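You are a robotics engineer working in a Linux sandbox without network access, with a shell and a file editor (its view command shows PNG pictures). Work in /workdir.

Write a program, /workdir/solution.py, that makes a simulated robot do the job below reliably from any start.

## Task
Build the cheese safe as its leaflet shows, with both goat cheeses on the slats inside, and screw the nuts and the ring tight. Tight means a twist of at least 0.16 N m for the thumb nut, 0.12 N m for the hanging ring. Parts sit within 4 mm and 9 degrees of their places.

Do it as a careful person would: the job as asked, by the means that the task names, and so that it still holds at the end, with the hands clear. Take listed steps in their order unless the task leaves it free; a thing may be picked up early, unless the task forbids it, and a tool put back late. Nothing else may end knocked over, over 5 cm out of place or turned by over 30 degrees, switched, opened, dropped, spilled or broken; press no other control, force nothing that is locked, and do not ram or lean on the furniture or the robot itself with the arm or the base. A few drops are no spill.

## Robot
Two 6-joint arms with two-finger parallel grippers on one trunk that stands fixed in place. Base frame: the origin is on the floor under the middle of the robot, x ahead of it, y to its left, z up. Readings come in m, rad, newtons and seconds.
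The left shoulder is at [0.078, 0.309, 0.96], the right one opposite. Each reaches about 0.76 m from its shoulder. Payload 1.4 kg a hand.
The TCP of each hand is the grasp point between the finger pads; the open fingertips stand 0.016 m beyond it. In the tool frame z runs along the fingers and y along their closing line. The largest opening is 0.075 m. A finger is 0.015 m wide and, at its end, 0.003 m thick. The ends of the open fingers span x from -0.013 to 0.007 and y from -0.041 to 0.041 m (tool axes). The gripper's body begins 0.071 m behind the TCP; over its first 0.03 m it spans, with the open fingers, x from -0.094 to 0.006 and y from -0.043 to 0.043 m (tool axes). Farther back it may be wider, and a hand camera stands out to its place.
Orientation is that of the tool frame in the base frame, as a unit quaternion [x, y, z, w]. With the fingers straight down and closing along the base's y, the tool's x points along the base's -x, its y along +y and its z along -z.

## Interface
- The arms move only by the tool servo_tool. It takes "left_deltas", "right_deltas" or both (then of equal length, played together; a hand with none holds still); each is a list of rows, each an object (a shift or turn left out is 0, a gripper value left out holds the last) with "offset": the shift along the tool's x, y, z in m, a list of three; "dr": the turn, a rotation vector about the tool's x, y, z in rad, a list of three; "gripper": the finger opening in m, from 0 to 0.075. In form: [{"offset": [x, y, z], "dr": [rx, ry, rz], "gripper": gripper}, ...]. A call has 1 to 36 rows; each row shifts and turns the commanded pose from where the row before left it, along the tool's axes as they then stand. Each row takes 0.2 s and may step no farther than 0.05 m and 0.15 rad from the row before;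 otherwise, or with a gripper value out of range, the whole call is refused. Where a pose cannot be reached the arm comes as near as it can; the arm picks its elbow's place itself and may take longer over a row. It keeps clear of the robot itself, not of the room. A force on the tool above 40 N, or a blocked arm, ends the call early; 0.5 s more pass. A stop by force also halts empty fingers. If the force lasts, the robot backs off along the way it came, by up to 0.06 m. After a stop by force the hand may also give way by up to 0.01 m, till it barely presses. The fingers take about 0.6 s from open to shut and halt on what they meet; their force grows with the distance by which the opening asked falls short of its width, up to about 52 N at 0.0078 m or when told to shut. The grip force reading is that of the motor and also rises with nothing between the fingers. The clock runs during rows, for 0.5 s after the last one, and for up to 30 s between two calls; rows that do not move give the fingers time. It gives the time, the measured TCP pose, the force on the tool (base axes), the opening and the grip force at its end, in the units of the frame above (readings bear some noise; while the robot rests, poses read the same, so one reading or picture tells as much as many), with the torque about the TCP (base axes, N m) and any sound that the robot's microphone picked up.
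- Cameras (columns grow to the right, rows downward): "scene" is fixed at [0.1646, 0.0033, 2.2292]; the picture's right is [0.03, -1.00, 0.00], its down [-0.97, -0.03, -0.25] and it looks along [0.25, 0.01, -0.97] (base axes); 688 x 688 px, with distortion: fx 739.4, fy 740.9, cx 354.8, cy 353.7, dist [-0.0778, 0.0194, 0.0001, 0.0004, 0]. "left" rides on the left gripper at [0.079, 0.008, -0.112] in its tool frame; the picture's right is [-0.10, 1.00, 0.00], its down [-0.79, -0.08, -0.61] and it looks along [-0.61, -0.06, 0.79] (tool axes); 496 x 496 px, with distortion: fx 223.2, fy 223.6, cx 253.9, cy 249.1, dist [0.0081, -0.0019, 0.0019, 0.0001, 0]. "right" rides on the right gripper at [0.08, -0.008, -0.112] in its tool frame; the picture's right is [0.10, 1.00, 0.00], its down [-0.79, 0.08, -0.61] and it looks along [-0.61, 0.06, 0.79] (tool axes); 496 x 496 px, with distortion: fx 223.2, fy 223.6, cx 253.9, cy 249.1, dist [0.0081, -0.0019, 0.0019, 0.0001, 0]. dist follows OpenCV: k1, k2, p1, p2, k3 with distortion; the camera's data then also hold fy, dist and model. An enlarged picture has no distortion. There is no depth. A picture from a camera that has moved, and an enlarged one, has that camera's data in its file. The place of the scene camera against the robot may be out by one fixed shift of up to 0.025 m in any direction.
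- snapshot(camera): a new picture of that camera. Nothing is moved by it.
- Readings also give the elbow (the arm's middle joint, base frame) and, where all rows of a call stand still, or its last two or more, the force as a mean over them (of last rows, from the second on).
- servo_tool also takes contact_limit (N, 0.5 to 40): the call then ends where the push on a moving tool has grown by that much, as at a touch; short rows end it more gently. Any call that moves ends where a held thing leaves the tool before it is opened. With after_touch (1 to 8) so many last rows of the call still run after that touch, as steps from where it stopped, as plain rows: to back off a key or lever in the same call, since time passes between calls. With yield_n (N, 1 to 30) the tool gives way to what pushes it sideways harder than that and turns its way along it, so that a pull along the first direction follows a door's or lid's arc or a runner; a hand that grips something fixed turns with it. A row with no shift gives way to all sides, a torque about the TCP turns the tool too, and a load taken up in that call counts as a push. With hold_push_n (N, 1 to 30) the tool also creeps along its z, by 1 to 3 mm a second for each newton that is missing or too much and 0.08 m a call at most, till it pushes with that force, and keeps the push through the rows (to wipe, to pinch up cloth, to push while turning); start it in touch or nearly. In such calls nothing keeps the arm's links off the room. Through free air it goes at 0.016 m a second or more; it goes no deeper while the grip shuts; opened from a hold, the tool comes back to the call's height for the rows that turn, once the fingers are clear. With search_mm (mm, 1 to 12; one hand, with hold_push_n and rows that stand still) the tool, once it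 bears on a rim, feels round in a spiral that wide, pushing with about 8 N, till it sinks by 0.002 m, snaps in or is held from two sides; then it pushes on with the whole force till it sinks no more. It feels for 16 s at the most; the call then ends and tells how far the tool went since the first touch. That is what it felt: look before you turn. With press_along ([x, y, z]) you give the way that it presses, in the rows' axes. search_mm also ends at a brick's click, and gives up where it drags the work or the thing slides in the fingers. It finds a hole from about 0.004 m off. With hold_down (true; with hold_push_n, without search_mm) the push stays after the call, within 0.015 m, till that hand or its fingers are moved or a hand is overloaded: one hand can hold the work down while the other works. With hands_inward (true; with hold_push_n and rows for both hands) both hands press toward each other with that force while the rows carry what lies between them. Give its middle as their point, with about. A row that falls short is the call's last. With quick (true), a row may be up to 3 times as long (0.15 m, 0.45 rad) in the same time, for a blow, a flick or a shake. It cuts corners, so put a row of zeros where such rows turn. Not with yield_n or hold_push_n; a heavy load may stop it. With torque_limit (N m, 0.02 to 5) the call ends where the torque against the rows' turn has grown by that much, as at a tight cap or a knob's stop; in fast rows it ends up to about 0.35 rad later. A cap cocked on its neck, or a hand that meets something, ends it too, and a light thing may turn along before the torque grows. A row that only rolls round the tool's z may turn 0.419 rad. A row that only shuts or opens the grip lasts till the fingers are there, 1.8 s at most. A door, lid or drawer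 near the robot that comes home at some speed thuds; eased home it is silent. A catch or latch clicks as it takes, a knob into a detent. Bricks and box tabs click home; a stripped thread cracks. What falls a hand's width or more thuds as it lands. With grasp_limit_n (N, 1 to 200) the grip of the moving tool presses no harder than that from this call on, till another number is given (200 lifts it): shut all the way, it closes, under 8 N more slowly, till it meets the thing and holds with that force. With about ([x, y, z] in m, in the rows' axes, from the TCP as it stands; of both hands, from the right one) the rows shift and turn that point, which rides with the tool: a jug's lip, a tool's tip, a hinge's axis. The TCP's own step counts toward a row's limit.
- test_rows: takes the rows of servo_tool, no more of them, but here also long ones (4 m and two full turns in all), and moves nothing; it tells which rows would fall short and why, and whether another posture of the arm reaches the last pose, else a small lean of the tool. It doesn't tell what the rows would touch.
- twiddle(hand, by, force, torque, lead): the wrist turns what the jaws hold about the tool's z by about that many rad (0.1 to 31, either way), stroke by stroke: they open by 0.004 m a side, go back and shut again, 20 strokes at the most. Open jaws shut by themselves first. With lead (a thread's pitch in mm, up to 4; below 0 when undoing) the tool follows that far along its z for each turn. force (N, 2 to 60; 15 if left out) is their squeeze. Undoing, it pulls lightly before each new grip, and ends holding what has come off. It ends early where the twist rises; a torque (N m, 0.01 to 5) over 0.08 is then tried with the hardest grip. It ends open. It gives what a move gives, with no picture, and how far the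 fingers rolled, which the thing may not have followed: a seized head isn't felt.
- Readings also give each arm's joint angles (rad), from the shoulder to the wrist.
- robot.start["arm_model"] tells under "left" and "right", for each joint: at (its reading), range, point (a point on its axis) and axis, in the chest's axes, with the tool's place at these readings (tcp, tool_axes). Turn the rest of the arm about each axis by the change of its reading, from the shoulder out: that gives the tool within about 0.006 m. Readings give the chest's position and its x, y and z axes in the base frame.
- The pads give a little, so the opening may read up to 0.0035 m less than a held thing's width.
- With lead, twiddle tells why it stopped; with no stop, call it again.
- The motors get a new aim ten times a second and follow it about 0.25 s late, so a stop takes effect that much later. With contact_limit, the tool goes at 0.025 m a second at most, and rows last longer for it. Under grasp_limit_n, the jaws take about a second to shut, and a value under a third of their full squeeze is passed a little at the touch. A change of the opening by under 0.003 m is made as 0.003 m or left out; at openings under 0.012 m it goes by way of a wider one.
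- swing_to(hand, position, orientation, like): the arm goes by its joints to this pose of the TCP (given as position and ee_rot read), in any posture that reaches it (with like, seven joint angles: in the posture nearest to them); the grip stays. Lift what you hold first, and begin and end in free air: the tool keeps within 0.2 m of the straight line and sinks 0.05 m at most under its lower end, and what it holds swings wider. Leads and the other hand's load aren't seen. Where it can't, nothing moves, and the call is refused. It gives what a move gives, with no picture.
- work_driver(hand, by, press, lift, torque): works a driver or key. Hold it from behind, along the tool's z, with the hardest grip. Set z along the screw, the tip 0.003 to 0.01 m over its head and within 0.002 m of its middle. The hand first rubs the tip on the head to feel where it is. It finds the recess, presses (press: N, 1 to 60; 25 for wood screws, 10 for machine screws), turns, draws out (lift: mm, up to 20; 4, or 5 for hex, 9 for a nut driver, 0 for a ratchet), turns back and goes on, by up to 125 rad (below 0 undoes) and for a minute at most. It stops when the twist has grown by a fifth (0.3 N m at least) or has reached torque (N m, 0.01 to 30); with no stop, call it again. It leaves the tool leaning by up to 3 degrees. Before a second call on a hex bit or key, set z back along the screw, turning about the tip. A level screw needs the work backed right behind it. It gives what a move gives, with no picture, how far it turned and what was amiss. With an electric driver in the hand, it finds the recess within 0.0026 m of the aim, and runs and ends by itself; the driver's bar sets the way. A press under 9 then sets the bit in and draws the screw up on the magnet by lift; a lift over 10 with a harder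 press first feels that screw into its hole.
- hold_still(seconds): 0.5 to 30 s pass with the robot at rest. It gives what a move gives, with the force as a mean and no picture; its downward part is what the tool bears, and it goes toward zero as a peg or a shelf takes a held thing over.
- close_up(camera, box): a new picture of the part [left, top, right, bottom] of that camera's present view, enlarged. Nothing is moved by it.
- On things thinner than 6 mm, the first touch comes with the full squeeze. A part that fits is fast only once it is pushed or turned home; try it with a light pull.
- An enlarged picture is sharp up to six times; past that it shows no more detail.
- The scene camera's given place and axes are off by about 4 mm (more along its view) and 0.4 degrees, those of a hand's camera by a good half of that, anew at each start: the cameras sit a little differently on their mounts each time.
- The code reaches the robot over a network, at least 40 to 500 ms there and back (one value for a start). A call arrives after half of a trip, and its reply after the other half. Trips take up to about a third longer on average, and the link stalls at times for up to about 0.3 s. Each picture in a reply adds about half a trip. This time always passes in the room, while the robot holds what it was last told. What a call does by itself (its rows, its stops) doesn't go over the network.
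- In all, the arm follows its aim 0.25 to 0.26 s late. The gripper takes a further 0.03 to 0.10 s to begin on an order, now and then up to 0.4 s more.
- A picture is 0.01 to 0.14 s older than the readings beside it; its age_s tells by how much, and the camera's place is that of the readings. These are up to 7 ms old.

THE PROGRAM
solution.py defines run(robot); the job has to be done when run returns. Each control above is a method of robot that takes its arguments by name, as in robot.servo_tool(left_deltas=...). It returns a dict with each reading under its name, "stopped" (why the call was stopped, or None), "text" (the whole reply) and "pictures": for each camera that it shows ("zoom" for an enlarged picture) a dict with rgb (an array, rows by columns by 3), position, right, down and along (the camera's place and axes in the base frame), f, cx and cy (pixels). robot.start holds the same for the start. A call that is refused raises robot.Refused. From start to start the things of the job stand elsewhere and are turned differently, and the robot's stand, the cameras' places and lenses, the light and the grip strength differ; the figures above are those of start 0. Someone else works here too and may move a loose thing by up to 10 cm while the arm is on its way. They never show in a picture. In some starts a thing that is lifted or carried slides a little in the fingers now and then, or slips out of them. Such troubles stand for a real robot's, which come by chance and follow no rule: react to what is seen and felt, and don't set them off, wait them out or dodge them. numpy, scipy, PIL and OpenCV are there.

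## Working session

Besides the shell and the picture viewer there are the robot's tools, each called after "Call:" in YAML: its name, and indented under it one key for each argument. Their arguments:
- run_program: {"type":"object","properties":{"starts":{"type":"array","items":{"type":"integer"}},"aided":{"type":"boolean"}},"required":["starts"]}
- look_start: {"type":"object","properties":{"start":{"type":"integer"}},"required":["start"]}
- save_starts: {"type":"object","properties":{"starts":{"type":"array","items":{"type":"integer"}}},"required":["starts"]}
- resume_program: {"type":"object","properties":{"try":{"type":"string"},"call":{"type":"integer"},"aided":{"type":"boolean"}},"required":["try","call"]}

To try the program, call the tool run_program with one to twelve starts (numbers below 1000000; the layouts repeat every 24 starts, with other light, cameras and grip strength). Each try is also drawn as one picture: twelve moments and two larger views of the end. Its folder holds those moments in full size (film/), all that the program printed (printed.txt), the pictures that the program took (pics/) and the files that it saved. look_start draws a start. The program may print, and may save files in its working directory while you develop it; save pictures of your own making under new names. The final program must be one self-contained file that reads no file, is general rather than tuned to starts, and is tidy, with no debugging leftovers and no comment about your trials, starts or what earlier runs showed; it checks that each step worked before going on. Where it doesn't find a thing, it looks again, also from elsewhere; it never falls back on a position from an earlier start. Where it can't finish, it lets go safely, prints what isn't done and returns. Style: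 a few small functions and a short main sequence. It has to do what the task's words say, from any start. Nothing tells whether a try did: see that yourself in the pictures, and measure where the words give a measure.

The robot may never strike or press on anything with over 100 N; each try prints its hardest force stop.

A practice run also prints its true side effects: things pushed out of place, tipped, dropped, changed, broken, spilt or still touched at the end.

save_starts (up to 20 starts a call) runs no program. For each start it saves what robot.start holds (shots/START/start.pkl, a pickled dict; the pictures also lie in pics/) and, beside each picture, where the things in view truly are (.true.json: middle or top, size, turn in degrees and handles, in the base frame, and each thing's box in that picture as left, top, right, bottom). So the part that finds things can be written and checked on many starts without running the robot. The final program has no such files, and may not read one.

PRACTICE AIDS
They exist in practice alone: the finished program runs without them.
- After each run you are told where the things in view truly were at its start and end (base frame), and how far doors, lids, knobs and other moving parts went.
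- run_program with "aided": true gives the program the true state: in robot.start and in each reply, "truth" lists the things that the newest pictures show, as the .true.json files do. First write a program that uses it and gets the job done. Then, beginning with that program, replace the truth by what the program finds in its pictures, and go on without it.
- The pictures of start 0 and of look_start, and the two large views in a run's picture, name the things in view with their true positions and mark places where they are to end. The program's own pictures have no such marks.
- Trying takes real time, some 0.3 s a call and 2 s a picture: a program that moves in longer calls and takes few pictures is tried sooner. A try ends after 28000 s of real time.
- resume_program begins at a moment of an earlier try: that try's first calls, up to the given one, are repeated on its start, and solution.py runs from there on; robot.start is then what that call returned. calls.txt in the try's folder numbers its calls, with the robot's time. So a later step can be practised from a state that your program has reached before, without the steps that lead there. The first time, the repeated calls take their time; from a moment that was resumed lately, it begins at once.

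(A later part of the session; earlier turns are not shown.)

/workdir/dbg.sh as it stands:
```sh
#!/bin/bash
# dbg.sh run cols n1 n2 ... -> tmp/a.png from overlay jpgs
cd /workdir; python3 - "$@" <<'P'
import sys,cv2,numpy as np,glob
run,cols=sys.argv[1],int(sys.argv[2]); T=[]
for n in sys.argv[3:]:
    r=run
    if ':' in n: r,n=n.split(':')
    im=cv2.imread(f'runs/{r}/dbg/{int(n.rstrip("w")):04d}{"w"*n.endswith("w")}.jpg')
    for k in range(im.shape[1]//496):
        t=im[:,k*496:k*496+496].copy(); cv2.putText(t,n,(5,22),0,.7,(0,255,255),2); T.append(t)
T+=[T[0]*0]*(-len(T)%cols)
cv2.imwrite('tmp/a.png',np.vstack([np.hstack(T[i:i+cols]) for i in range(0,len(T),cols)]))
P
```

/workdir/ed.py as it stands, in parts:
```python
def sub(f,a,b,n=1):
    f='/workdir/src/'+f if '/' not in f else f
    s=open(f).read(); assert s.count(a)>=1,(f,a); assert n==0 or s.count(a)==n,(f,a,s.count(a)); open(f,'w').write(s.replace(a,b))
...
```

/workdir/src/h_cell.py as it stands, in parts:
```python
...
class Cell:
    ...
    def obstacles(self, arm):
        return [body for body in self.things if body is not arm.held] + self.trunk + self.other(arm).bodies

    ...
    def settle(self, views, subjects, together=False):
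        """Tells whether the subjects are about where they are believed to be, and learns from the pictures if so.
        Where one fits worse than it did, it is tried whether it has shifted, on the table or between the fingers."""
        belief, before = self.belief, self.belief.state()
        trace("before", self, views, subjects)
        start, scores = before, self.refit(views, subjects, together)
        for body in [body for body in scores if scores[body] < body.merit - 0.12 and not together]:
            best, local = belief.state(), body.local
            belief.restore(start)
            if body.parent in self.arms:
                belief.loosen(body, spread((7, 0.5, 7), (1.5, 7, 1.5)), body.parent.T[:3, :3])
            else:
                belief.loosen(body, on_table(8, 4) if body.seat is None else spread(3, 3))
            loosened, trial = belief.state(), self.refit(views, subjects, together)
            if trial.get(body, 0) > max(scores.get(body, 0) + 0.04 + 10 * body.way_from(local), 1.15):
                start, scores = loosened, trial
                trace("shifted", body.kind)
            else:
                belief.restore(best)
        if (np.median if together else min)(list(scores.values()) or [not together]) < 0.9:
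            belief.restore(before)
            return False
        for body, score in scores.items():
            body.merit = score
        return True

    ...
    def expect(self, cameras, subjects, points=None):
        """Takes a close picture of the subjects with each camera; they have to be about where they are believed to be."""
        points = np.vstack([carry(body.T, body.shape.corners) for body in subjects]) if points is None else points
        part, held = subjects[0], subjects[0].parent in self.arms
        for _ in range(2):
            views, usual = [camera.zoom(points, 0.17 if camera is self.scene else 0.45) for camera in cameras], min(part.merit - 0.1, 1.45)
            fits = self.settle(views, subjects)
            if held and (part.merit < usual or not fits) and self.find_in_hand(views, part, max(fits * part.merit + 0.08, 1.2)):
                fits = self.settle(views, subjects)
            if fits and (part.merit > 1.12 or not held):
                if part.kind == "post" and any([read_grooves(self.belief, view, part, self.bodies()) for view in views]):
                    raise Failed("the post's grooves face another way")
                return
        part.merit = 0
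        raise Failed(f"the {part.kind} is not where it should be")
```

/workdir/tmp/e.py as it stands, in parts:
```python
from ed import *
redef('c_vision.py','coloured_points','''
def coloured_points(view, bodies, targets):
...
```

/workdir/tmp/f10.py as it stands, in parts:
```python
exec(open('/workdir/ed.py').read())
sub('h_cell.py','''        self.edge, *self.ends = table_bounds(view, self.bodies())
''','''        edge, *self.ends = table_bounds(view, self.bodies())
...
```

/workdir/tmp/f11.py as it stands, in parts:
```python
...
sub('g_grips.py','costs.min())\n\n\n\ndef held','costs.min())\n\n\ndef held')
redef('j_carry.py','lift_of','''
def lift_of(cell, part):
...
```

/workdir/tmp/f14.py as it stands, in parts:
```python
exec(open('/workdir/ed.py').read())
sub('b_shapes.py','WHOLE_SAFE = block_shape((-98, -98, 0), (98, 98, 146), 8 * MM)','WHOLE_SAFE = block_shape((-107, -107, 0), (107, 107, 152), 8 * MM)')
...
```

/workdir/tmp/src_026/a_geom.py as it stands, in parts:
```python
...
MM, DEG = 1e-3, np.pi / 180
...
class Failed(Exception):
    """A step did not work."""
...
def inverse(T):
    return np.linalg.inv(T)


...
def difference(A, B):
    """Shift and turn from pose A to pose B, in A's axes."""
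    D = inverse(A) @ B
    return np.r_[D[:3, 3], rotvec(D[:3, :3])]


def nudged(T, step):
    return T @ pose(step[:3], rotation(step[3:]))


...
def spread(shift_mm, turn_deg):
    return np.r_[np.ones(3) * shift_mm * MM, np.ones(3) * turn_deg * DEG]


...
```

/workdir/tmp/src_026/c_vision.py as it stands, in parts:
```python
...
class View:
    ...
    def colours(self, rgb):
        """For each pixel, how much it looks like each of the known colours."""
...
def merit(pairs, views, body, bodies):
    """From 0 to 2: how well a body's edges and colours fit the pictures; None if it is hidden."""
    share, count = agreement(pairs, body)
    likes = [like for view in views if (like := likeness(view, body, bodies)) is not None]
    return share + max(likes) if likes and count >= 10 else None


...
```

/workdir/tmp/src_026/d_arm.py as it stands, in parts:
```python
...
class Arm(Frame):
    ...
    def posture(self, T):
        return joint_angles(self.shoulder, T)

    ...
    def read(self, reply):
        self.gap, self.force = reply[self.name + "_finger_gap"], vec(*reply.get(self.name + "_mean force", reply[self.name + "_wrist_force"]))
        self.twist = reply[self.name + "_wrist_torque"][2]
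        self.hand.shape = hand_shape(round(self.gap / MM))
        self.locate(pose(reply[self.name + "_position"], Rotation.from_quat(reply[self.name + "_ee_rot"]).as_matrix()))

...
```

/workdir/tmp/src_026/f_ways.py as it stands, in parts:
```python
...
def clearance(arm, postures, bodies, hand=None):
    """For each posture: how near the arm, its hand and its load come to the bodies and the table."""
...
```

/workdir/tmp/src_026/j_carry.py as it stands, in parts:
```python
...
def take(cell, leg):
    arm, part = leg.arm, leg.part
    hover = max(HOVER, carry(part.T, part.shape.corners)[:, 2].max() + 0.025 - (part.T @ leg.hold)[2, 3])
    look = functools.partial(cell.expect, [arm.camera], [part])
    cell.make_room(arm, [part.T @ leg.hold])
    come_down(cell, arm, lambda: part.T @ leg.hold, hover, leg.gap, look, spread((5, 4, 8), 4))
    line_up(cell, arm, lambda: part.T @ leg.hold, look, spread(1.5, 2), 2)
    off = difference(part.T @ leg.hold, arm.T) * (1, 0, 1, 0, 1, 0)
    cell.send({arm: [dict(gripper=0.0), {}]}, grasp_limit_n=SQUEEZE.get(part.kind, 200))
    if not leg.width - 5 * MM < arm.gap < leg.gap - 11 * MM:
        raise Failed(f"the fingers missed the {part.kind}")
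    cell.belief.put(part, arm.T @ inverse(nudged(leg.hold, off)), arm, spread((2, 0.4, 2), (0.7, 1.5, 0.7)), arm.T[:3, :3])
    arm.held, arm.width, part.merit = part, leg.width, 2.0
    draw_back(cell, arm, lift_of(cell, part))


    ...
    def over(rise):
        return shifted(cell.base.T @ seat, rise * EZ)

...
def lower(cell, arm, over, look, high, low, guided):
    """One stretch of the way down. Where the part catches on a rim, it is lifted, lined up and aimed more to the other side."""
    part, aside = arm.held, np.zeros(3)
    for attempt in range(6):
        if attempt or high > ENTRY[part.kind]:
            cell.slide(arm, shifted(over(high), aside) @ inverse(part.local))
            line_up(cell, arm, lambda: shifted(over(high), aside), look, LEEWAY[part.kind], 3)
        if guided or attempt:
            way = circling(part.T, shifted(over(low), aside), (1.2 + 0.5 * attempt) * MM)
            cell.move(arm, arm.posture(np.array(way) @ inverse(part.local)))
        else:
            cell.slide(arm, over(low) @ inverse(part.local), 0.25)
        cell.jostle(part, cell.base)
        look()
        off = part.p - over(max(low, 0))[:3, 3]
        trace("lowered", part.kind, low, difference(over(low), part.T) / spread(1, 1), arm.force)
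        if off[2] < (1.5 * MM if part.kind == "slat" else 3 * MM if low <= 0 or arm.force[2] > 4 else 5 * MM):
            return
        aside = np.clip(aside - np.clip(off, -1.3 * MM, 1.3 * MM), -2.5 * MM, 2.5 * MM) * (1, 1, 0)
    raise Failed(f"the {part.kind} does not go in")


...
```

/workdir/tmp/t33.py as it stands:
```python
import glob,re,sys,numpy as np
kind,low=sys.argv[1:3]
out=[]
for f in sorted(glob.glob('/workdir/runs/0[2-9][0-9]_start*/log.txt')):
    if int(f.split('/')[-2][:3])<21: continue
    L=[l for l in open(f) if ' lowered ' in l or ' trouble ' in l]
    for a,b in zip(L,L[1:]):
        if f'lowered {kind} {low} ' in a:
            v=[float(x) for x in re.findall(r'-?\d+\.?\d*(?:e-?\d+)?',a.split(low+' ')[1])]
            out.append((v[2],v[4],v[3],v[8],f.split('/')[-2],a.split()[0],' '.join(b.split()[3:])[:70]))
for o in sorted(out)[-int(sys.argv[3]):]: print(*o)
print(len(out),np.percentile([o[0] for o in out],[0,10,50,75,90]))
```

```bash
cd /workdir && export OMP_NUM_THREADS=1 OPENBLAS_NUM_THREADS=1; cat > tmp/e1.py <<'EOF'
exec(open('/workdir/ed.py').read())
sub('c_vision.py','''    """From 0 to 2: how well a body's edges and colours fit the pictures; None if it is hidden."""''','''    """From 0 to 2: how well a body's edges and colours fit the pictures; None if it is hidden. In shade, good edges stand in for the colours."""''')
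sub('c_vision.py','return share + max(likes) if likes','return share + max(*likes, 0.6 * share) if likes')
sub('h_cell.py','''        if (np.median if together else min)(list(scores.values()) or [not together]) < 0.9:''','''        judged = [score for body, score in scores.items() if body is not subjects[0].parent or subjects[0] not in scores]
        if (np.median if together else min)(judged or [not together]) < 0.9:''')
sub('h_cell.py','if fits and (part.merit > 1.12 or not held):','if fits and (part.merit > (1.0 if part.kind == "cheese" else 1.12) or not held):')
sub('j_carry.py','''        if guided or attempt:
''','''        if clearance(arm, arm.posture(over(low) @ inverse(part.local))[None], cell.obstacles(arm), arm.hand.shape)[0] < -3 * MM:
            raise Failed(f"the {part.kind} has turned too far between the fingers")
        if guided or attempt:
''')
sub('j_carry.py','3 * MM if low <= 0 or arm.force[2] > 4 else 5 * MM)','3.3 * MM if guided or low <= 0 or arm.force[2] > 4 else 5 * MM)')
EOF
python3 tmp/e1.py; python3 tmp/t33.py post 0.113 88 | awk '{print $1, $4, $7, $8, $9}' | sed -n 55,75p;  python3 tmp/t33.py nut 0.005 14 | cut -c1-100; python3 tmp/t33.py ring 0.005 6| cut -c1-100; python3 tmp/t33.py panel 0.008 6| cut -c1-100; cat m1.py
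```

```text
1.1 -0.1 lowered post 0.014
1.1 -1.1 lowered post 0.014
1.2 0.6 lowered post 0.014
1.2 -1.5 lowered post 0.014
1.3 -0.9 lowered post 0.014
1.3 0.2 lowered post 0.014
1.3 -0.9 lowered post 0.014
1.5 -0.5 lowered post 0.014
1.8 0.2 lowered post 0.014
1.8 1.5 lowered post 0.014
1.9 -1.4 lowered post 0.014
2.0 -1.0 lowered post 0.014
2.5 0.4 lowered post 0.014
3.6 4.8 lowered post 0.113
3.7 2.5 lowered post 0.014
6.2 4.2 lowered post 0.113
6.4 7.0 lowered post 0.113
6.4 10.5 lowered post 0.113
6.4 5.6 lowered post 0.113
6.5 9.0 lowered post 0.113
6.5 9.4 trouble Failed('the post
2.0 0.9 0.2 3.0 026_start81 1233 lowered ring 0.005 [ 0. 0.7 2.8 0.3 -0.6 0.2] [-0.8 -0.3 2. ]
2.1 -0.4 -0.7 3.4 026_start74 925 trouble Failed('the nut is not where it should be')
2.1 0.2 0.5 1.3 026_start72 885 lowered nut 0.005 [ 0.2 -0.2 2. 0.2 -0.5 0.1] [-1.4 -0.7 2. ]
2.2 -0.2 -1.1 3.9 026_start88 971 lowered ring 0.005 [ 0.7 1. 2.3 0.1 -0. 0.3] [-0.8 -0.6 3.3]
2.2 0.8 -0.8 1.1 026_start72 1136 lowered ring 0.005 [ 0.4 -0.9 2.4 0.1 -0.1 -0.7] [-2.9 4.5 0.1]
2.2 1.4 0.7 0.2 025_start65 941 lowered ring 0.005 [-0.7 -0.1 1.9 0.2 0.5 -0.6] [-5.5 -3.7 3.1]
2.8 -0.4 0.7 2.3 024_start55 760 lowered nut 0.005 [ 0. 0.1 2. 0.5 -0.7 0.3] [-0.2 1.6 3.7]
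2.9 -1.0 -0.7 -1.0 025_start65 608 lowered nut 0.005 [-0.2 0.4 1.7 1.1 0.7 -0.2] [3. 1.4 1.9]
4.7 -1.7 -1.3 17.6 025_start71 982 trouble Failed('the nut does not go in')
4.8 -0.2 -0.2 11.6 025_start71 917 lowered nut 0.005 [ 1.2 -1. 5.3 -0.8 -0.7 -0.2] [ 0. 0. 10.5]
4.9 -1.9 -0.9 15.1 025_start71 956 lowered nut 0.005 [ 0.7 -1.3 5.1 -1.4 -1.1 -0.2] [ 1.7 1. 16.9]
5.0 -1.6 -0.7 16.0 025_start71 943 lowered nut 0.005 [ 0.6 -2.9 4.9 -0.9 -1.9 -0. ] [ 1.8 0.2 15.1]
5.1 -1.1 -1.4 16.9 025_start71 969 lowered nut 0.005 [ 1.4 -0.4 4.7 -1.3 -1.7 -0.3] [ 2.2 3.2 17.6]
5.3 -0.7 -0.8 10.5 025_start71 930 lowered nut 0.005 [ 0.9 -1.9 5. -0.7 -1.6 -0.2] [ 0.3 -0.7 16. ]
60 [0.1  1.19 1.65 2.   3.08]
2.0 -0.1 0.5 2.0 021_start27 1133 trouble Failed('the right arm does not reach that far')
1 [2. 2. 2. 2. 2.]
-2.7 0.6 -0.2 -1.1 026_start72 644 lowered panel 0.094 [-0.1 1.5 7.7 0.4 -0.7 0.3] [-2.5 -1.5 4.6]
1 [-2.7 -2.7 -2.7 -2.7 -2.7]

def job(cell, *stages):
    try:
        for stage in stages: stage(cell)
        trace('end', 'DONE')
    except Failed as trouble:
        trace('end', 'FAILED', trouble, undone(cell))
    except Exception as e:
        DEV.log.write(traceback.format_exc()); trace('end', 'CRASH', repr(e))
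    stand_clear(cell)
def s_survey(cell):
    persist(cell, first_survey, tries=3); trace('step', cell, 'surveyed', [b.kind for b in missing(cell)])
def s_lay(cell):
    lay_out(cell); trace('step', cell, 'laid out', cell.base.p * 1e3)
def s_build(cell): persist(cell, build)
def run(robot):
    pickle.dump(robot.start, open('start.pkl', 'wb'))
    DEV.robot = robot = Counted(robot); cell = DEV.cell = Cell(robot)
    job(cell, s_survey, s_lay, s_build)
```

```bash
cd /workdir && export OMP_NUM_THREADS=1 OPENBLAS_NUM_THREADS=1; cat > tmp/e1.py <<'EOF'
exec(open('/workdir/ed.py').read())
sub('j_carry.py','''    off = difference(part.T @ leg.hold, arm.T) * (1, 0, 1, 0, 1, 0)
''','''    off = difference(part.T @ leg.hold, arm.T)
    if (np.abs(off) > spread(6, 8)).any():
        raise Failed(f"the hand does not get to the {part.kind}")
''')
sub('j_carry.py','inverse(nudged(leg.hold, off))','inverse(nudged(leg.hold, off * (1, 0, 1, 0, 1, 0)))')
EOF
python3 tmp/e1.py; ./build.sh m1.py
```

```text
built
```

Call:
run_program:
  starts: [119,100,104,106,107,109,110,114]

```text
start 119: the program ran to its end; ended at 627 s after 345 calls; force stops 0; side effects: none; picture: runs/030_start119/film.png
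truly, at the start (base frame, m): grooved post middle [0.538, -0.658, 0.79], turned -108.0 degrees; gauze panel middle [0.47, -0.395, 0.793], turned 0.0 degrees; oak slat middle [0.233, 0.267, 0.746], turned 31.0 degrees; grooved post middle [0.283, -0.341, 0.79], turned 95.0 degrees; gauze panel middle [0.47, -0.445, 0.793], turned 0.0 degrees; oak slat middle [0.252, 0.13, 0.746], turned -97.0 degrees; grooved post middle [0.255, -0.249, 0.79], turned -176.0 degrees; gauze panel middle [0.47, -0.495, 0.793], turned 0.0 degrees; oak slat middle [0.28, -0.073, 0.746], turned -101.0 degrees; grooved post middle [0.253, -0.398, 0.79], turned 52.0 degrees; gauze panel middle [0.47, -0.545, 0.793], turned 0.0 degrees; oak slat middle [0.309, 0.038, 0.746], turned 12.0 degrees; small goat cheese middle [0.351, 0.253, 0.757], turned -84.0 degrees; small goat cheese middle [0.573, -0.143, 0.757], turned -96.0 degrees; cheese safe roof middle [0.485, 0.064, 0.758], turned -107.0 degrees; thumb nut middle [0.172, -0.053, 0.747], turned 49.0 degrees
truly, at the end (base frame, m): grooved post middle [0.538, -0.658, 0.79], turned -108.0 degrees; gauze panel middle [0.47, -0.395, 0.793], turned 0.0 degrees; oak slat middle [0.412, 0.38, 0.746], turned 30.0 degrees; grooved post middle [0.283, -0.341, 0.79], turned 95.0 degrees; gauze panel middle [0.47, -0.445, 0.793], turned 0.0 degrees; oak slat middle [0.252, 0.13, 0.746], turned -97.0 degrees; grooved post middle [0.255, -0.249, 0.79], turned -176.0 degrees; gauze panel middle [0.47, -0.495, 0.793], turned 0.0 degrees; oak slat middle [0.318, -0.458, 0.746], turned 149.0 degrees; grooved post middle [0.253, -0.398, 0.79], turned 52.0 degrees; gauze panel middle [0.47, -0.545, 0.793], turned 0.0 degrees; oak slat middle [0.554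, 0.28, 0.746], turned 70.0 degrees; small goat cheese middle [0.351, 0.253, 0.757], turned -84.0 degrees; small goat cheese middle [0.573, -0.143, 0.757], turned -96.0 degrees; cheese safe roof middle [0.485, 0.064, 0.758], turned -107.0 degrees; thumb nut middle [0.172, -0.053, 0.747], turned 49.0 degrees
52 t136 r211 trouble Failed('no free way for the left arm')
143 t291 r434 trouble Failed('no free way for the left arm')
186 t381 r612 trouble Failed('no free way for the right arm')
226 t478 r874 trouble Failed('no free way for the right arm')
260 t538 r978 trouble Failed('no way to clear the ground')
282 t543 r1024 trouble Failed('no way to clear the ground')
303 t543 r1065 trouble Failed('no way to clear the ground')
345 t543 r1158 end CRASH RuntimeError('dev abort')

start 100: the program ran to its end; ended at 2629 s after 1075 calls; force stops 0; side effects: none; picture: runs/030_start100/film.png
truly, at the start (base frame, m): grooved post middle [0.35, -0.21, 0.79], turned 177.0 degrees; gauze panel middle [0.62, -0.245, 0.793], turned 0.0 degrees; oak slat middle [0.448, 0.459, 0.746], turned 152.0 degrees; grooved post middle [0.501, -0.271, 0.79], turned 92.0 degrees; gauze panel middle [0.62, -0.295, 0.793], turned 0.0 degrees; oak slat middle [0.574, 0.42, 0.746], turned 156.0 degrees; grooved post middle [0.624, -0.528, 0.79], turned -23.0 degrees; gauze panel middle [0.62, -0.345, 0.793], turned 0.0 degrees; oak slat middle [0.345, 0.281, 0.746], turned -175.0 degrees; grooved post middle [0.435, -0.215, 0.79], turned 12.0 degrees; gauze panel middle [0.62, -0.395, 0.793], turned 0.0 degrees; oak slat middle [0.484, 0.288, 0.746], turned 166.0 degrees; small goat cheese middle [0.395, 0.102, 0.757], turned -108.0 degrees; small goat cheese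 middle [0.4, 0.008, 0.757], turned 104.0 degrees; cheese safe roof middle [0.638, 0.175, 0.758], turned -89.0 degrees; thumb nut middle [0.404, 0.19, 0.747], turned 17.0 degrees
truly, at the end (base frame, m): grooved post middle [0.499, 0.023, 0.81], turned -178.0 degrees; oak slat middle [0.421, -0.035, 0.772], turned 88.0 degrees; grooved post middle [0.494, -0.132, 0.81], turned 88.0 degrees; gauze panel middle [0.416, -0.128, 0.809], turned -2.0 degrees; oak slat middle [0.419, -0.101, 0.772], turned 88.0 degrees; grooved post middle [0.343, 0.029, 0.81], turned -92.0 degrees; gauze panel middle [0.421, 0.026, 0.809], turned -2.0 degrees; oak slat middle [0.421, -0.001, 0.772], turned -92.0 degrees; grooved post middle [0.339, -0.126, 0.81], turned -2.0 degrees; gauze panel middle [0.497, -0.055, 0.809], turned 88.0 degrees; oak slat middle [0.419, -0.069, 0.772], turned 88.0 degrees; small goat cheese middle [0.421, -0.018, 0.795], turned -152.0 degrees; small goat cheese middle [0.419, -0.085, 0.795], turned -51.0 degrees; cheese safe roof middle [0.42, -0.051, 0.878], turned 178.0 degrees; thumb nut middle [0.5, 0.024, 0.879], turned -50.0 degrees; thumb nut middle [0.344, 0.029, 0.879], turned -82.0 degrees
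506 t1034 r1328 trouble Failed('the roof is not where it should be')
1074 t2623 r2698 end DONE

start 104: the program ran to its end; ended at 4563 s after 1606 calls; force stops 0; side effects: none; picture: runs/030_start104/film.png
truly, at the start (base frame, m): grooved post middle [0.624, -0.188, 0.79], turned 175.0 degrees; gauze panel middle [0.62, -0.245, 0.793], turned 0.0 degrees; oak slat middle [0.357, 0.279, 0.746], turned 11.0 degrees; grooved post middle [0.5, -0.492, 0.79], turned 69.0 degrees; gauze panel middle [0.62, -0.295, 0.793], turned 0.0 degrees; oak slat middle [0.439, 0.467, 0.746], turned 97.0 degrees; grooved post middle [0.398, -0.162, 0.79], turned -144.0 degrees; gauze panel middle [0.62, -0.345, 0.793], turned 0.0 degrees; oak slat middle [0.502, 0.333, 0.746], turned -84.0 degrees; grooved post middle [0.387, -0.232, 0.79], turned 153.0 degrees; gauze panel middle [0.62, -0.395, 0.793], turned 0.0 degrees; oak slat middle [0.461, 0.392, 0.746], turned -111.0 degrees; small goat cheese middle [0.432, 0.229, 0.757], turned -156.0 degrees; small goat cheese middle [0.405, 0.028, 0.757], turned -111.0 degrees; cheese safe roof middle [0.592, 0.2, 0.758], turned -85.0 degrees; thumb nut middle [0.351, 0.184, 0.747], turned 164.0 degrees
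truly, at the end (base frame, m): grooved post middle [0.483, 0.036, 0.81], turned -179.0 degrees; gauze panel middle [0.33, -0.05, 0.809], turned 93.0 degrees; oak slat middle [0.407, 0.003, 0.772], turned 93.0 degrees; gauze panel middle [0.412, -0.124, 0.809], turned 3.0 degrees; oak slat middle [0.412, -0.096, 0.772], turned 92.0 degrees; grooved post middle [0.327, 0.028, 0.81], turned -88.0 degrees; gauze panel middle [0.405, 0.032, 0.809], turned 3.0 degrees; oak slat middle [0.409, -0.029, 0.772], turned -87.0 degrees; grooved post middle [0.334, -0.127, 0.81], turned 4.0 degrees; gauze panel middle [0.486, -0.044, 0.809], turned 93.0 degrees; oak slat middle [0.409, -0.062, 0.772], turned -88.0 degrees; small goat cheese middle [0.406, -0.013, 0.795], turned 99.0 degrees; small goat cheese middle [0.41, -0.08, 0.795], turned 178.0 degrees; cheese safe roof middle [0.409, -0.045, 0.878], turned -88.0 degrees; thumb nut middle [0.49, -0.12, 0.879], turned 175.0 degrees; thumb nut middle [0.327, 0.028, 0.879], turned -145.0 degrees
804 t1935 r1860 trouble Failed('the nut is not where it should be')
974 t2409 r2205 trouble Failed('the nut is not in its seat')
1105 t2846 r2704 trouble Failed('the nut does not come tight')
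1211 t3249 r3042 trouble Failed('the nut does not come tight')
1328 t3665 r3407 trouble Failed('the nut does not come tight')
1471 t4113 r3833 trouble Failed('the nut does not come tight')
1603 t4552 r4198 trouble Failed('the nut does not come tight')
1603 t4552 r4198 end CRASH RuntimeError('dev abort')

start 106: the program ran to its end; ended at 3947 s after 1618 calls; force stops 0; side effects: none; picture: runs/030_start106/film.png
truly, at the start (base frame, m): grooved post middle [0.429, -0.253, 0.79], turned 71.0 degrees; gauze panel middle [0.62, -0.295, 0.793], turned 0.0 degrees; oak slat middle [0.425, 0.367, 0.746], turned 117.0 degrees; grooved post middle [0.388, -0.154, 0.79], turned 91.0 degrees; gauze panel middle [0.62, -0.345, 0.793], turned 0.0 degrees; oak slat middle [0.634, 0.326, 0.746], turned -122.0 degrees; grooved post middle [0.57, -0.261, 0.79], turned 22.0 degrees; gauze panel middle [0.62, -0.395, 0.793], turned 0.0 degrees; oak slat middle [0.423, 0.297, 0.746], turned -84.0 degrees; grooved post middle [0.456, -0.454, 0.79], turned 137.0 degrees; gauze panel middle [0.62, -0.445, 0.793], turned 0.0 degrees; oak slat middle [0.421, 0.219, 0.746], turned -80.0 degrees; small goat cheese middle [0.415, 0.118, 0.757], turned -66.0 degrees; small goat cheese middle [0.428, 0.017, 0.757], turned -92.0 degrees; cheese safe roof middle [0.605, 0.131, 0.758], turned -95.0 degrees; thumb nut middle [0.434, -0.093, 0.747], turned -77.0 degrees
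truly, at the end (base frame, m): grooved post middle [0.336, -0.18, 0.81], turned 3.0 degrees; gauze panel middle [0.413, -0.178, 0.809], turned 1.0 degrees; oak slat middle [0.412, -0.117, 0.772], turned 92.0 degrees; grooved post middle [0.491, -0.175, 0.81], turned 92.0 degrees; gauze panel middle [0.487, -0.098, 0.809], turned 92.0 degrees; grooved post middle [0.33, -0.025, 0.81], turned -89.0 degrees; gauze panel middle [0.407, -0.022, 0.809], turned 2.0 degrees; oak slat middle [0.41, -0.05, 0.772], turned -88.0 degrees; grooved post middle [0.486, -0.02, 0.81], turned 179.0 degrees; gauze panel middle [0.332, -0.102, 0.809], turned 92.0 degrees; oak slat middle [0.411, -0.083, 0.772], turned -88.0 degrees; small goat cheese middle [0.411, -0.132, 0.795], turned -67.0 degrees; small goat cheese middle [0.41, -0.066, 0.795], turned 109.0 degrees; cheese safe roof middle [0.411, -0.1, 0.878], turned -88.0 degrees; thumb nut middle [0.331, -0.024, 0.879], turned -112.0 degrees; thumb nut middle [0.492, -0.175, 0.879], turned -175.0 degrees
71 t148 r180 trouble Failed('the nut is not where it should be')
1105 t2444 r2595 trouble Failed('the nut does not come tight')
1233 t2817 r2917 trouble Failed('the nut does not come tight')
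1374 t3202 r3225 trouble Failed('the nut does not come tight')
1487 t3566 r3518 trouble Failed('the nut does not come tight')
1617 t3941 r3850 trouble Failed('the nut does not come tight')
1617 t3941 r3850 end CRASH RuntimeError('dev abort')

start 107: the program ran to its end; ended at 2702 s after 1226 calls; force stops 0; side effects: none; picture: runs/030_start107/film.png
truly, at the start (base frame, m): grooved post middle [0.473, -0.191, 0.79], turned -99.0 degrees; gauze panel middle [0.62, -0.195, 0.793], turned 0.0 degrees; oak slat middle [0.41, 0.479, 0.746], turned -5.0 degrees; grooved post middle [0.707, -0.15, 0.79], turned 76.0 degrees; gauze panel middle [0.62, -0.245, 0.793], turned 0.0 degrees; oak slat middle [0.512, 0.41, 0.746], turned -82.0 degrees; grooved post middle [0.514, -0.397, 0.79], turned -97.0 degrees; gauze panel middle [0.62, -0.295, 0.793], turned 0.0 degrees; oak slat middle [0.454, 0.351, 0.746], turned -100.0 degrees; grooved post middle [0.781, -0.337, 0.79], turned -167.0 degrees; gauze panel middle [0.62, -0.345, 0.793], turned 0.0 degrees; oak slat middle [0.446, 0.293, 0.746], turned -99.0 degrees; small goat cheese middle [0.403, 0.218, 0.757], turned -33.0 degrees; small goat cheese middle [0.388, 0.096, 0.757], turned -78.0 degrees; cheese safe roof middle [0.656, 0.246, 0.758], turned -91.0 degrees; thumb nut middle [0.53, -0.155, 0.747], turned -38.0 degrees
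truly, at the end (base frame, m): grooved post middle [0.495, 0.075, 0.81], turned -180.0 degrees; gauze panel middle [0.419, -0.081, 0.809], turned 1.0 degrees; oak slat middle [0.418, -0.02, 0.772], turned -90.0 degrees; grooved post middle [0.34, -0.082, 0.81], turned 0.0 degrees; gauze panel middle [0.496, -0.003, 0.809], turned 90.0 degrees; oak slat middle [0.417, 0.047, 0.772], turned -90.0 degrees; grooved post middle [0.496, -0.081, 0.81], turned 90.0 degrees; gauze panel middle [0.417, 0.075, 0.809], turned 0.0 degrees; oak slat middle [0.419, -0.053, 0.772], turned -90.0 degrees; grooved post middle [0.34, 0.074, 0.81], turned -90.0 degrees; gauze panel middle [0.34, -0.005, 0.809], turned 90.0 degrees; oak slat middle [0.418, 0.014, 0.772], turned -90.0 degrees; small goat cheese middle [0.418, 0.028, 0.795], turned -77.0 degrees; small goat cheese middle [0.419, -0.036, 0.795], turned 177.0 degrees; cheese safe roof middle [0.418, -0.003, 0.878], turned -90.0 degrees; thumb nut middle [0.34, 0.074, 0.879], turned 13.0 degrees
109 t212 r225 trouble Failed('the slat is not where it should be')
232 t439 r502 trouble Failed('the cheese has slipped out')
1225 t2696 r2770 end DONE

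start 109: the program ran to its end; ended at 2307 s after 1106 calls; force stops 0; side effects: none; picture: runs/030_start109/film.png
truly, at the start (base frame, m): grooved post middle [0.43, -0.359, 0.79], turned -86.0 degrees; gauze panel middle [0.62, -0.245, 0.793], turned 0.0 degrees; oak slat middle [0.39, 0.494, 0.746], turned 42.0 degrees; grooved post middle [0.497, -0.326, 0.79], turned -170.0 degrees; gauze panel middle [0.62, -0.295, 0.793], turned 0.0 degrees; oak slat middle [0.435, 0.355, 0.746], turned -63.0 degrees; grooved post middle [0.724, -0.187, 0.79], turned 176.0 degrees; gauze panel middle [0.62, -0.345, 0.793], turned 0.0 degrees; oak slat middle [0.525, 0.378, 0.746], turned -171.0 degrees; grooved post middle [0.59, -0.493, 0.79], turned 52.0 degrees; gauze panel middle [0.62, -0.395, 0.793], turned 0.0 degrees; oak slat middle [0.357, 0.245, 0.746], turned -2.0 degrees; small goat cheese middle [0.417, 0.179, 0.757], turned 167.0 degrees; small goat cheese middle [0.373, -0.052, 0.757], turned 85.0 degrees; cheese safe roof middle [0.597, 0.177, 0.758], turned 0.0 degrees; thumb nut middle [0.418, 0.037, 0.747], turned 156.0 degrees
truly, at the end (base frame, m): grooved post middle [0.337, -0.122, 0.81], turned 0.0 degrees; gauze panel middle [0.492, -0.046, 0.809], turned 90.0 degrees; oak slat middle [0.415, 0.005, 0.772], turned 90.0 degrees; grooved post middle [0.491, 0.032, 0.81], turned 178.0 degrees; gauze panel middle [0.414, -0.123, 0.809], turned 0.0 degrees; oak slat middle [0.414, -0.029, 0.772], turned -90.0 degrees; grooved post middle [0.337, 0.033, 0.81], turned -90.0 degrees; gauze panel middle [0.415, 0.033, 0.809], turned 0.0 degrees; oak slat middle [0.415, -0.095, 0.772], turned 90.0 degrees; grooved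 post middle [0.491, -0.122, 0.81], turned 89.0 degrees; gauze panel middle [0.337, -0.044, 0.809], turned 90.0 degrees; oak slat middle [0.415, -0.062, 0.772], turned 89.0 degrees; small goat cheese middle [0.414, -0.011, 0.795], turned 152.0 degrees; small goat cheese middle [0.413, -0.076, 0.795], turned 100.0 degrees; cheese safe roof middle [0.413, -0.044, 0.878], turned 0.0 degrees; thumb nut middle [0.337, 0.033, 0.879], turned 109.0 degrees
81 t144 r206 trouble Failed('the nut has slipped out')
1031 t2126 r2255 trouble Failed('the nut is not in its seat')
1044 t2160 r2283 trouble Failed('the fingers missed the nut')
1057 t2194 r2313 trouble Failed('the fingers missed the nut')
1072 t2228 r2341 trouble Failed('the fingers missed the nut')
1088 t2264 r2370 trouble Failed('the fingers missed the nut')
1103 t2299 r2397 trouble Failed('the fingers missed the nut')
1103 t2299 r2397 end CRASH RuntimeError('dev abort')

start 110: the program ran to its end; ended at 2658 s after 1166 calls; force stops 0; side effects: none; picture: runs/030_start110/film.png
truly, at the start (base frame, m): grooved post middle [0.393, -0.149, 0.79], turned -95.0 degrees; gauze panel middle [0.62, -0.295, 0.793], turned 0.0 degrees; oak slat middle [0.515, 0.377, 0.746], turned -179.0 degrees; grooved post middle [0.376, -0.32, 0.79], turned -158.0 degrees; gauze panel middle [0.62, -0.345, 0.793], turned 0.0 degrees; oak slat middle [0.438, 0.433, 0.746], turned -145.0 degrees; grooved post middle [0.437, -0.199, 0.79], turned -168.0 degrees; gauze panel middle [0.62, -0.395, 0.793], turned 0.0 degrees; oak slat middle [0.424, 0.273, 0.746], turned -74.0 degrees; grooved post middle [0.459, -0.42, 0.79], turned -166.0 degrees; gauze panel middle [0.62, -0.445, 0.793], turned 0.0 degrees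; oak slat middle [0.405, 0.192, 0.746], turned -84.0 degrees; small goat cheese middle [0.459, 0.122, 0.757], turned 52.0 degrees; small goat cheese middle [0.394, 0.007, 0.757], turned -74.0 degrees; cheese safe roof middle [0.614, 0.173, 0.758], turned -89.0 degrees; thumb nut middle [0.408, -0.267, 0.747], turned 80.0 degrees
truly, at the end (base frame, m): oak slat middle [0.427, -0.116, 0.772], turned 91.0 degrees; grooved post middle [0.348, -0.023, 0.81], turned -86.0 degrees; oak slat middle [0.425, -0.149, 0.772], turned -89.0 degrees; oak slat middle [0.427, -0.083, 0.772], turned -89.0 degrees; grooved post middle [0.503, -0.02, 0.81], turned -179.0 degrees; oak slat middle [0.425, -0.05, 0.772], turned -89.0 degrees; small goat cheese middle [0.426, -0.068, 0.795], turned 52.0 degrees; small goat cheese middle [0.427, -0.132, 0.795], turned -106.0 degrees; cheese safe roof middle [0.428, -0.1, 0.878], turned -89.0 degrees; thumb nut middle [0.507, -0.176, 0.879], turned 117.0 degrees; thumb nut middle [0.503, -0.02, 0.879], turned -133.0 degrees; thumb nut middle [0.351, -0.18, 0.879], turned 45.0 degrees; thumb nut middle [0.347, -0.024, 0.879], turned -1.0 degrees; hanging ring middle [0.428, -0.099, 0.914], turned 82.0 degrees
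46 t102 r142 trouble Failed('the cheese has slipped out')
291 t588 r839 trouble Failed('the cheese is not where it should be')
1165 t2652 r2785 end DONE

start 114: the program ran to its end; ended at 2987 s after 1242 calls; force stops 0; side effects: none; picture: runs/030_start114/film.png
truly, at the start (base frame, m): grooved post middle [0.489, -0.339, 0.79], turned -29.0 degrees; gauze panel middle [0.62, -0.345, 0.793], turned 0.0 degrees; oak slat middle [0.589, 0.354, 0.746], turned -6.0 degrees; grooved post middle [0.512, -0.292, 0.79], turned -92.0 degrees; gauze panel middle [0.62, -0.395, 0.793], turned 0.0 degrees; oak slat middle [0.415, 0.144, 0.746], turned -88.0 degrees; grooved post middle [0.38, -0.527, 0.79], turned -128.0 degrees; gauze panel middle [0.62, -0.445, 0.793], turned 0.0 degrees; oak slat middle [0.405, 0.105, 0.746], turned -94.0 degrees; grooved post middle [0.417, -0.254, 0.79], turned 34.0 degrees; gauze panel middle [0.62, -0.495, 0.793], turned 0.0 degrees; oak slat middle [0.494, 0.053, 0.746], turned 178.0 degrees; small goat cheese middle [0.396, 0.343, 0.757], turned 99.0 degrees; small goat cheese middle [0.386, -0.034, 0.757], turned -114.0 degrees; cheese safe roof middle [0.622, 0.14, 0.758], turned -92.0 degrees; thumb nut middle [0.367, -0.103, 0.747], turned 8.0 degrees
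truly, at the end (base frame, m): grooved post middle [0.342, -0.075, 0.81], turned -88.0 degrees; gauze panel middle [0.424, -0.227, 0.809], turned 2.0 degrees; oak slat middle [0.423, -0.201, 0.772], turned 91.0 degrees; grooved post middle [0.347, -0.23, 0.81], turned 1.0 degrees; gauze panel middle [0.5, -0.148, 0.809], turned 91.0 degrees; oak slat middle [0.422, -0.168, 0.772], turned -88.0 degrees; gauze panel middle [0.419, -0.073, 0.809], turned 2.0 degrees; oak slat middle [0.419, -0.1, 0.772], turned -88.0 degrees; grooved post middle [0.502, -0.226, 0.81], turned 91.0 degrees; gauze panel middle [0.345, -0.152, 0.809], turned 92.0 degrees; oak slat middle [0.424, -0.134, 0.772], turned -88.0 degrees; small goat cheese middle [0.424, -0.182, 0.795], turned -58.0 degrees; small goat cheese middle [0.421, -0.119, 0.795], turned -140.0 degrees; cheese safe roof middle [0.422, -0.149, 0.878], turned -88.0 degrees; thumb nut middle [0.343, -0.074, 0.879], turned 145.0 degrees; thumb nut middle [0.347, -0.23, 0.879], turned -17.0 degrees
100 t211 r239 trouble Failed('the nut is not where it should be')
1241 t2981 r2862 end DONE
```

```bash
cd /workdir; ctx(){ awk -v a=$2 -v b=$3 '$1>=a && $1<=b' runs/030_start$1/log.txt | cut -c1-150 | grep -v " look " | grep -v " sent " | head -${4:-14}; echo ------; }; ctx 104 940 1110 70; ctx 106 960 1106 60; ctx 109 1005 1046 40
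```

```text
943 t2336 r2143 step build ['nut']
943 t2336 r2150 leg nut right True 4.4 pitch 41 49
945 t2348 r2153 line up [ 1.9 -0.2  3.9 -0.5  0.7  0.9]
947 t2351 r2154 line up [-0.3 -0.9  4.4 -0.   0.2  0.1]
949 t2353 r2156 line up [-0.4 -1.   4.5  0.   0.4  0.1]
956 t2372 r2170 line up [-0.2  3.7  3.  -0.4 -0.1 -0.2]
959 t2378 r2174 line up [-1.3  3.3  2.1  0.3  0.2  0. ]
962 t2382 r2179 line up [-0.7  2.3  2.2  0.1  0.3 -0.1]
965 t2386 r2184 line up [ 0.2  2.1  2.4  0.1  0.3 -0.2]
969 t2394 r2191 lowered nut 0.005 [-0.  -1.6 -1.  -0.4 -0.3  0. ] [-1.7 -1.  -0.3]
971 t2406 r2198 started 109
974 t2409 r2203 shifted nut
974 t2409 r2205 seated nut [ -14.1   -0.5    5.     0.3   -0.3 -109.2]
974 t2409 r2205 trouble Failed('the nut is not in its seat')
980 t2423 r2215 shifted nut
980 t2423 r2219 strokes left 225 pitch 0.184
982 t2437 r2223 shifted nut
982 t2437 r2223 line up [ 6.3  0.9  5.1  0.3 -0.1 -0.2]
984 t2440 r2224 line up [ 3.2  1.1  0.5  0.1 -0.1  0. ]
986 t2442 r2226 line up [ 2.3  1.   0.8  0.1 -0.1  0.1]
988 t2444 r2228 line up [ 1.7 -0.1  0.7 -0.  -0.1  0.2]
990 t2447 r2230 line up [ 0.9 -0.2 -0.6  0.1  0.2  0.1]
992 t2458 r2243 stroke nut 10 225 twist -0.03 height -3.33 turns 0.928 
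994 t2466 r2251 line up [ 2.9 -0.4  0.6 -0.3  0.9 -0.1]
996 t2469 r2253 line up [ 0.5  0.   0.5  0.   0.3 -0.1]
999 t2484 r2268 stroke nut 200 224 twist 0 height -3.9 turns 1.55 
1001 t2492 r2278 line up [ 2.2 -2.3  0.8 -0.2  0.4 -0.1]
1003 t2495 r2280 line up [ 0.4 -2.1  0.2  0.2 -0.  -0.1]
1007 t2512 r2302 stroke nut 200 225 twist -0.01 height -4.09 turns 2.17 
1009 t2520 r2315 line up [-0.4 -1.9  0.4 -0.2  0.3  0.1]
1011 t2522 r2317 line up [-2.  -2.5 -0.   0.1 -0.3 -0. ]
1015 t2539 r2337 stroke nut 200 224 twist 0.01 height -3.93 turns 2.8 
1017 t2548 r2352 line up [ 1.9 -2.1  0.1  0.1  0.5 -0.5]
1019 t2550 r2355 line up [ 0.2 -2.7 -0.1  0.5 -0.  -0.2]
1023 t2567 r2375 stroke nut 200 224 twist 0.03 height -3.92 turns 3.42 
1025 t2575 r2386 line up [-0.5 -1.7  0.5  0.1  0.1 -0.1]
1027 t2578 r2387 line up [-0.6 -1.8  0.3  0.1  0.1 -0.1]
1031 t2594 r2407 stroke nut 200 225 twist 0.04 height -3.88 turns 4.04 
1033 t2603 r2420 line up [-0.6 -2.5  0.1  0.4 -0.1 -0. ]
1035 t2605 r2423 line up [-0.7 -2.5 -0.1  0.5 -0.  -0. ]
1039 t2622 r2448 stroke nut 200 225 twist 0 height -3.88 turns 4.67 
1041 t2630 r2460 line up [ 0.3 -2.5  0.   0.   0.6 -0.3]
1043 t2632 r2463 shifted base
1043 t2632 r2463 line up [-3.9 -2.6  0.2  0.5 -0.4 -0.2]
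1047 t2650 r2480 stroke nut 200 225 twist -0.01 height -3.72 turns 5.29 
1049 t2658 r2491 line up [ 3.  -2.8 -0.2  0.1  1.  -0.2]
1051 t2661 r2495 line up [-1.  -3.1 -0.3  0.2  0.   0.1]
1055 t2677 r2513 stroke nut 200 225 twist -0.01 height -3.68 turns 5.92 
1057 t2686 r2525 line up [ 0.1 -2.5 -0.   0.2  0.2 -0.4]
1059 t2688 r2529 line up [ 0.1 -2.6 -0.1  0.2  0.2 -0.4]
1063 t2705 r2544 stroke nut 200 225 twist 0 height -3.74 turns 6.54 
1065 t2713 r2555 line up [-3.8 -2.8 -0.1  0.6 -0.4 -0.3]
1067 t2716 r2559 line up [-3.5 -2.9 -0.2  0.1 -0.6 -0. ]
1071 t2732 r2573 stroke nut 200 224 twist 0.04 height -3.7 turns 7.17 
1073 t2741 r2581 line up [ 1.2 -2.3 -0.   0.2  0.6  0.1]
1075 t2743 r2584 line up [-1.7 -1.3  0.2  0.4 -0.2  0.1]
1079 t2760 r2603 stroke nut 200 225 twist -0.01 height -3.55 turns 7.79 
1081 t2769 r2614 line up [-2.7 -3.1 -0.2  0.4 -0.2 -0.2]
1083 t2771 r2617 line up [-2.7 -3.1 -0.1  0.5 -0.2 -0.1]
1087 t2788 r2633 stroke nut 200 225 twist 0.04 height -3.45 turns 8.41 
1089 t2796 r2642 line up [-1.9 -4.  -0.1  0.5  0.2 -0.4]
1091 t2798 r2646 line up [-1.5 -4.2 -0.4  0.2  0.1  0. ]
1095 t2815 r2668 stroke nut 200 225 twist 0.05 height -3.32 turns 9.04 
1097 t2824 r2678 line up [-2.4 -1.8 -0.1  0.4 -0.4 -0.5]
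1099 t2826 r2682 line up [-1.9 -2.5 -0.2  0.4 -0.4 -0.3]
1103 t2843 r2703 stroke nut 200 225 twist 0.04 height -3.4 turns 9.66 
1105 t2846 r2704 trouble Failed('the nut does not come tight')
1110 t2855 r2717 strokes right 210 pitch 3.75
------
960 t1984 r2199 line up [ 2.  -2.6  0.3  0.1 -0.5 -0.2]
962 t1986 r2200 line up [ 1.1 -1.4  0.4  0.2 -0.2 -0.3]
965 t1989 r2203 stroke nut 200 1.67 twist -0.17 height 1.37 turns 6.27 stopped in row 3 (right hand):
967 t1991 r2205 line up [ 1.3 -0.5 -0.6  0.2  0.2  0.7]
969 t1996 r2209 stroke nut 40 28.5 twist 0.24 height 1.32 turns 6.35 
971 t1998 r2210 step build ['nut']
971 t1998 r2217 leg nut left True 4.1 pitch 37 52
974 t2017 r2223 shifted nut
974 t2017 r2223 line up [ 5.9 -1.2  2.4  0.8  0.3 -1. ]
976 t2018 r2224 line up [ 1.3 -1.2  0.7  0.   0.  -0.1]
978 t2020 r2225 line up [-0.5 -1.5 -0.  -0.1 -0.   0. ]
984 t2035 r2269 relocated nut 1.39 1.41 1.44 1.09 1.49 1.42 1.27 0.808 1.41 0.891 1.26 1 1.22 0.717 1.11 0.543 1.07 0.579 1.41 1.41 1.4 1.43 1.41 1.43
984 t2035 r2269 line up [-2.9  1.9  1.2 -1.8  0.6  0.6]
987 t2065 r2282 line up [-1.6 -0.6 -0.6 -0.5  0.1  0.1]
990 t2067 r2284 line up [-0.5 -1.2  0.1 -0.4 -0.   0.2]
993 t2070 r2288 line up [ 0.  -1.   0.2 -0.4 -0.1  0.2]
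997 t2076 r2292 lowered nut 0.005 [0.3 0.8 0.1 0.5 0.7 0. ] [-0.1 -0.7 -0.9]
998 t2082 r2295 started 132
1001 t2084 r2297 shifted nut
1001 t2084 r2297 seated nut [   3.3    0.3    5.4   -0.2   -0.1 -131.6]
1001 t2084 r2297 step build ['nut']
1001 t2084 r2301 strokes left 225 pitch 0.303
1004 t2102 r2308 shifted nut
1004 t2102 r2309 line up [ 7.6  1.   2.8  0.3 -0.   0.1]
1006 t2105 r2310 line up [ 0.3 -0.1  0.1  0.  -0.  -0. ]
1008 t2106 r2312 line up [ 0.1 -0.5  2.5 -0.3 -0.2  0.1]
1010 t2108 r2313 line up [-0.1  0.1  0.6 -0.2 -0.1  0.1]
1012 t2118 r2322 stroke nut 10 225 twist 0.03 height 0.096 turns 0.992 
1014 t2126 r2325 shifted nut
1014 t2126 r2325 line up [-0.4 -3.9  1.5  0.1  0.6  0.1]
1016 t2128 r2327 line up [ 0.2 -0.3  0.1  0.   0.2  0. ]
1019 t2141 r2341 stroke nut 200 225 twist -0.01 height -2.83 turns 1.62 
1021 t2149 r2345 line up [ 1.9 -1.   0.   0.1  0.4 -0.3]
1023 t2151 r2347 line up [ 1.3 -1.  -0.3  0.2  0.1 -0.3]
1027 t2166 r2363 stroke nut 200 225 twist -0.02 height -3.14 turns 2.24 
1029 t2174 r2367 line up [ 0.2 -0.2 -0.2 -0.1  0.  -0.6]
1032 t2188 r2382 stroke nut 200 225 twist 0.01 height -3.25 turns 2.87 
1034 t2196 r2387 line up [-0.6 -1.7 -1.1  0.   0.1 -0.6]
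1036 t2198 r2389 line up [-0.4  0.3  1.3  0.2  0.  -0.3]
1039 t2213 r2405 stroke nut 200 225 twist 0.02 height -3 turns 3.49 
1042 t2221 r2410 line up [ 2.1 -1.2 -0.5  0.2  0.2 -0.3]
1044 t2223 r2411 line up [ 1.3 -1.2 -1.1  0.2 -0.2 -0.3]
1047 t2237 r2424 stroke nut 200 225 twist 0 height -3.27 turns 4.11 
1049 t2245 r2428 line up [ 1.1 -0.6 -0.3 -0.   0.2 -0.2]
1052 t2258 r2441 stroke nut 200 225 twist 0.03 height -3.17 turns 4.74 
1054 t2266 r2445 line up [-0.2 -1.3  0.2  0.3  0.1 -0.3]
1057 t2280 r2459 stroke nut 200 225 twist 0.02 height -3.24 turns 5.36 
1059 t2288 r2463 line up [ 0.6 -0.8 -0.1  0.2  0.3 -0.6]
1062 t2302 r2476 stroke nut 200 224 twist 0.05 height -3.26 turns 5.99 
1065 t2311 r2480 line up [ 1.4 -2.  -0.3  0.3  0.3 -0.5]
1067 t2312 r2481 line up [ 0.7 -1.7 -0.2  0.3 -0.1 -0.6]
1071 t2327 r2495 stroke nut 200 225 twist 0.05 height -3.1 turns 6.61 
1073 t2335 r2498 line up [ 0.5 -2.  -0.4 -0.   0.1 -0.3]
1075 t2337 r2500 line up [-0.4 -0.5  0.7 -0.2 -0.3 -0.4]
1078 t2350 r2513 stroke nut 200 225 twist 0.01 height -3.16 turns 7.24 
1080 t2358 r2517 line up [ 0.7 -1.9 -0.7 -0.   0.2 -0.4]
1082 t2360 r2518 line up [-0.8 -0.   0.7  0.1 -0.3 -0.2]
1085 t2374 r2535 stroke nut 200 225 twist 0.04 height -3.16 turns 7.86 
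1087 t2382 r2540 line up [ 0.9 -1.2 -0.1  0.1  0.2 -0.4]
1090 t2396 r2554 stroke nut 200 225 twist 0.02 height -3.13 turns 8.48 
------
1011 t2098 r2228 line up [-8.5 -2.7  3.4 -0.1  1.2  0.5]
1014 t2102 r2232 line up [-3.2 -1.8  1.3  0.3  0.2  0. ]
1017 t2104 r2235 line up [-1.2 -1.6 -0.9  0.3  0.1 -0. ]
1020 t2107 r2237 line up [-0.7 -0.7  0.6  0.   0.  -0.2]
1023 t2109 r2240 line up [-0.5  0.1  0.7 -0.1  0.1 -0.2]
1026 t2114 r2245 lowered nut 0.005 [-0.2 -0.6 -0.6  0.1 -0.1  0.2] [-0.3 -0.2 -0.7]
1028 t2123 r2250 started 109
1031 t2126 r2254 shifted nut
1031 t2126 r2255 seated nut [  -0.3  -14.9    5.3    0.4    0.4 -109.1]
1031 t2126 r2255 trouble Failed('the nut is not in its seat')
1035 t2135 r2261 shifted nut
1035 t2135 r2269 leg nut left True 2 pitch 0 0
1037 t2151 r2275 shifted nut
1037 t2151 r2275 line up [-8.3  6.9 -0.3 -0.2 -0.   3.2]
1039 t2153 r2278 shifted nut
1039 t2153 r2278 line up [-0.2  0.6 -1.5  0.  -0.   3.4]
1041 t2156 r2281 line up [0.1 1.7 0.2 0.1 0.  0.9]
1043 t2159 r2282 line up [ 0.2  0.8 -0.8  0.2  0.1  0.7]
1044 t2160 r2283 trouble Failed('the fingers missed the nut')
------
```

```bash
cd /workdir && ./dbg.sh 030_start104 4 965 969 974 982 030_start106:993 030_start106:997 030_start106:1001 030_start106:1008 030_start109:1023 030_start109:1026 030_start109:1031 030_start109:1043
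```

```text
(no output)
```

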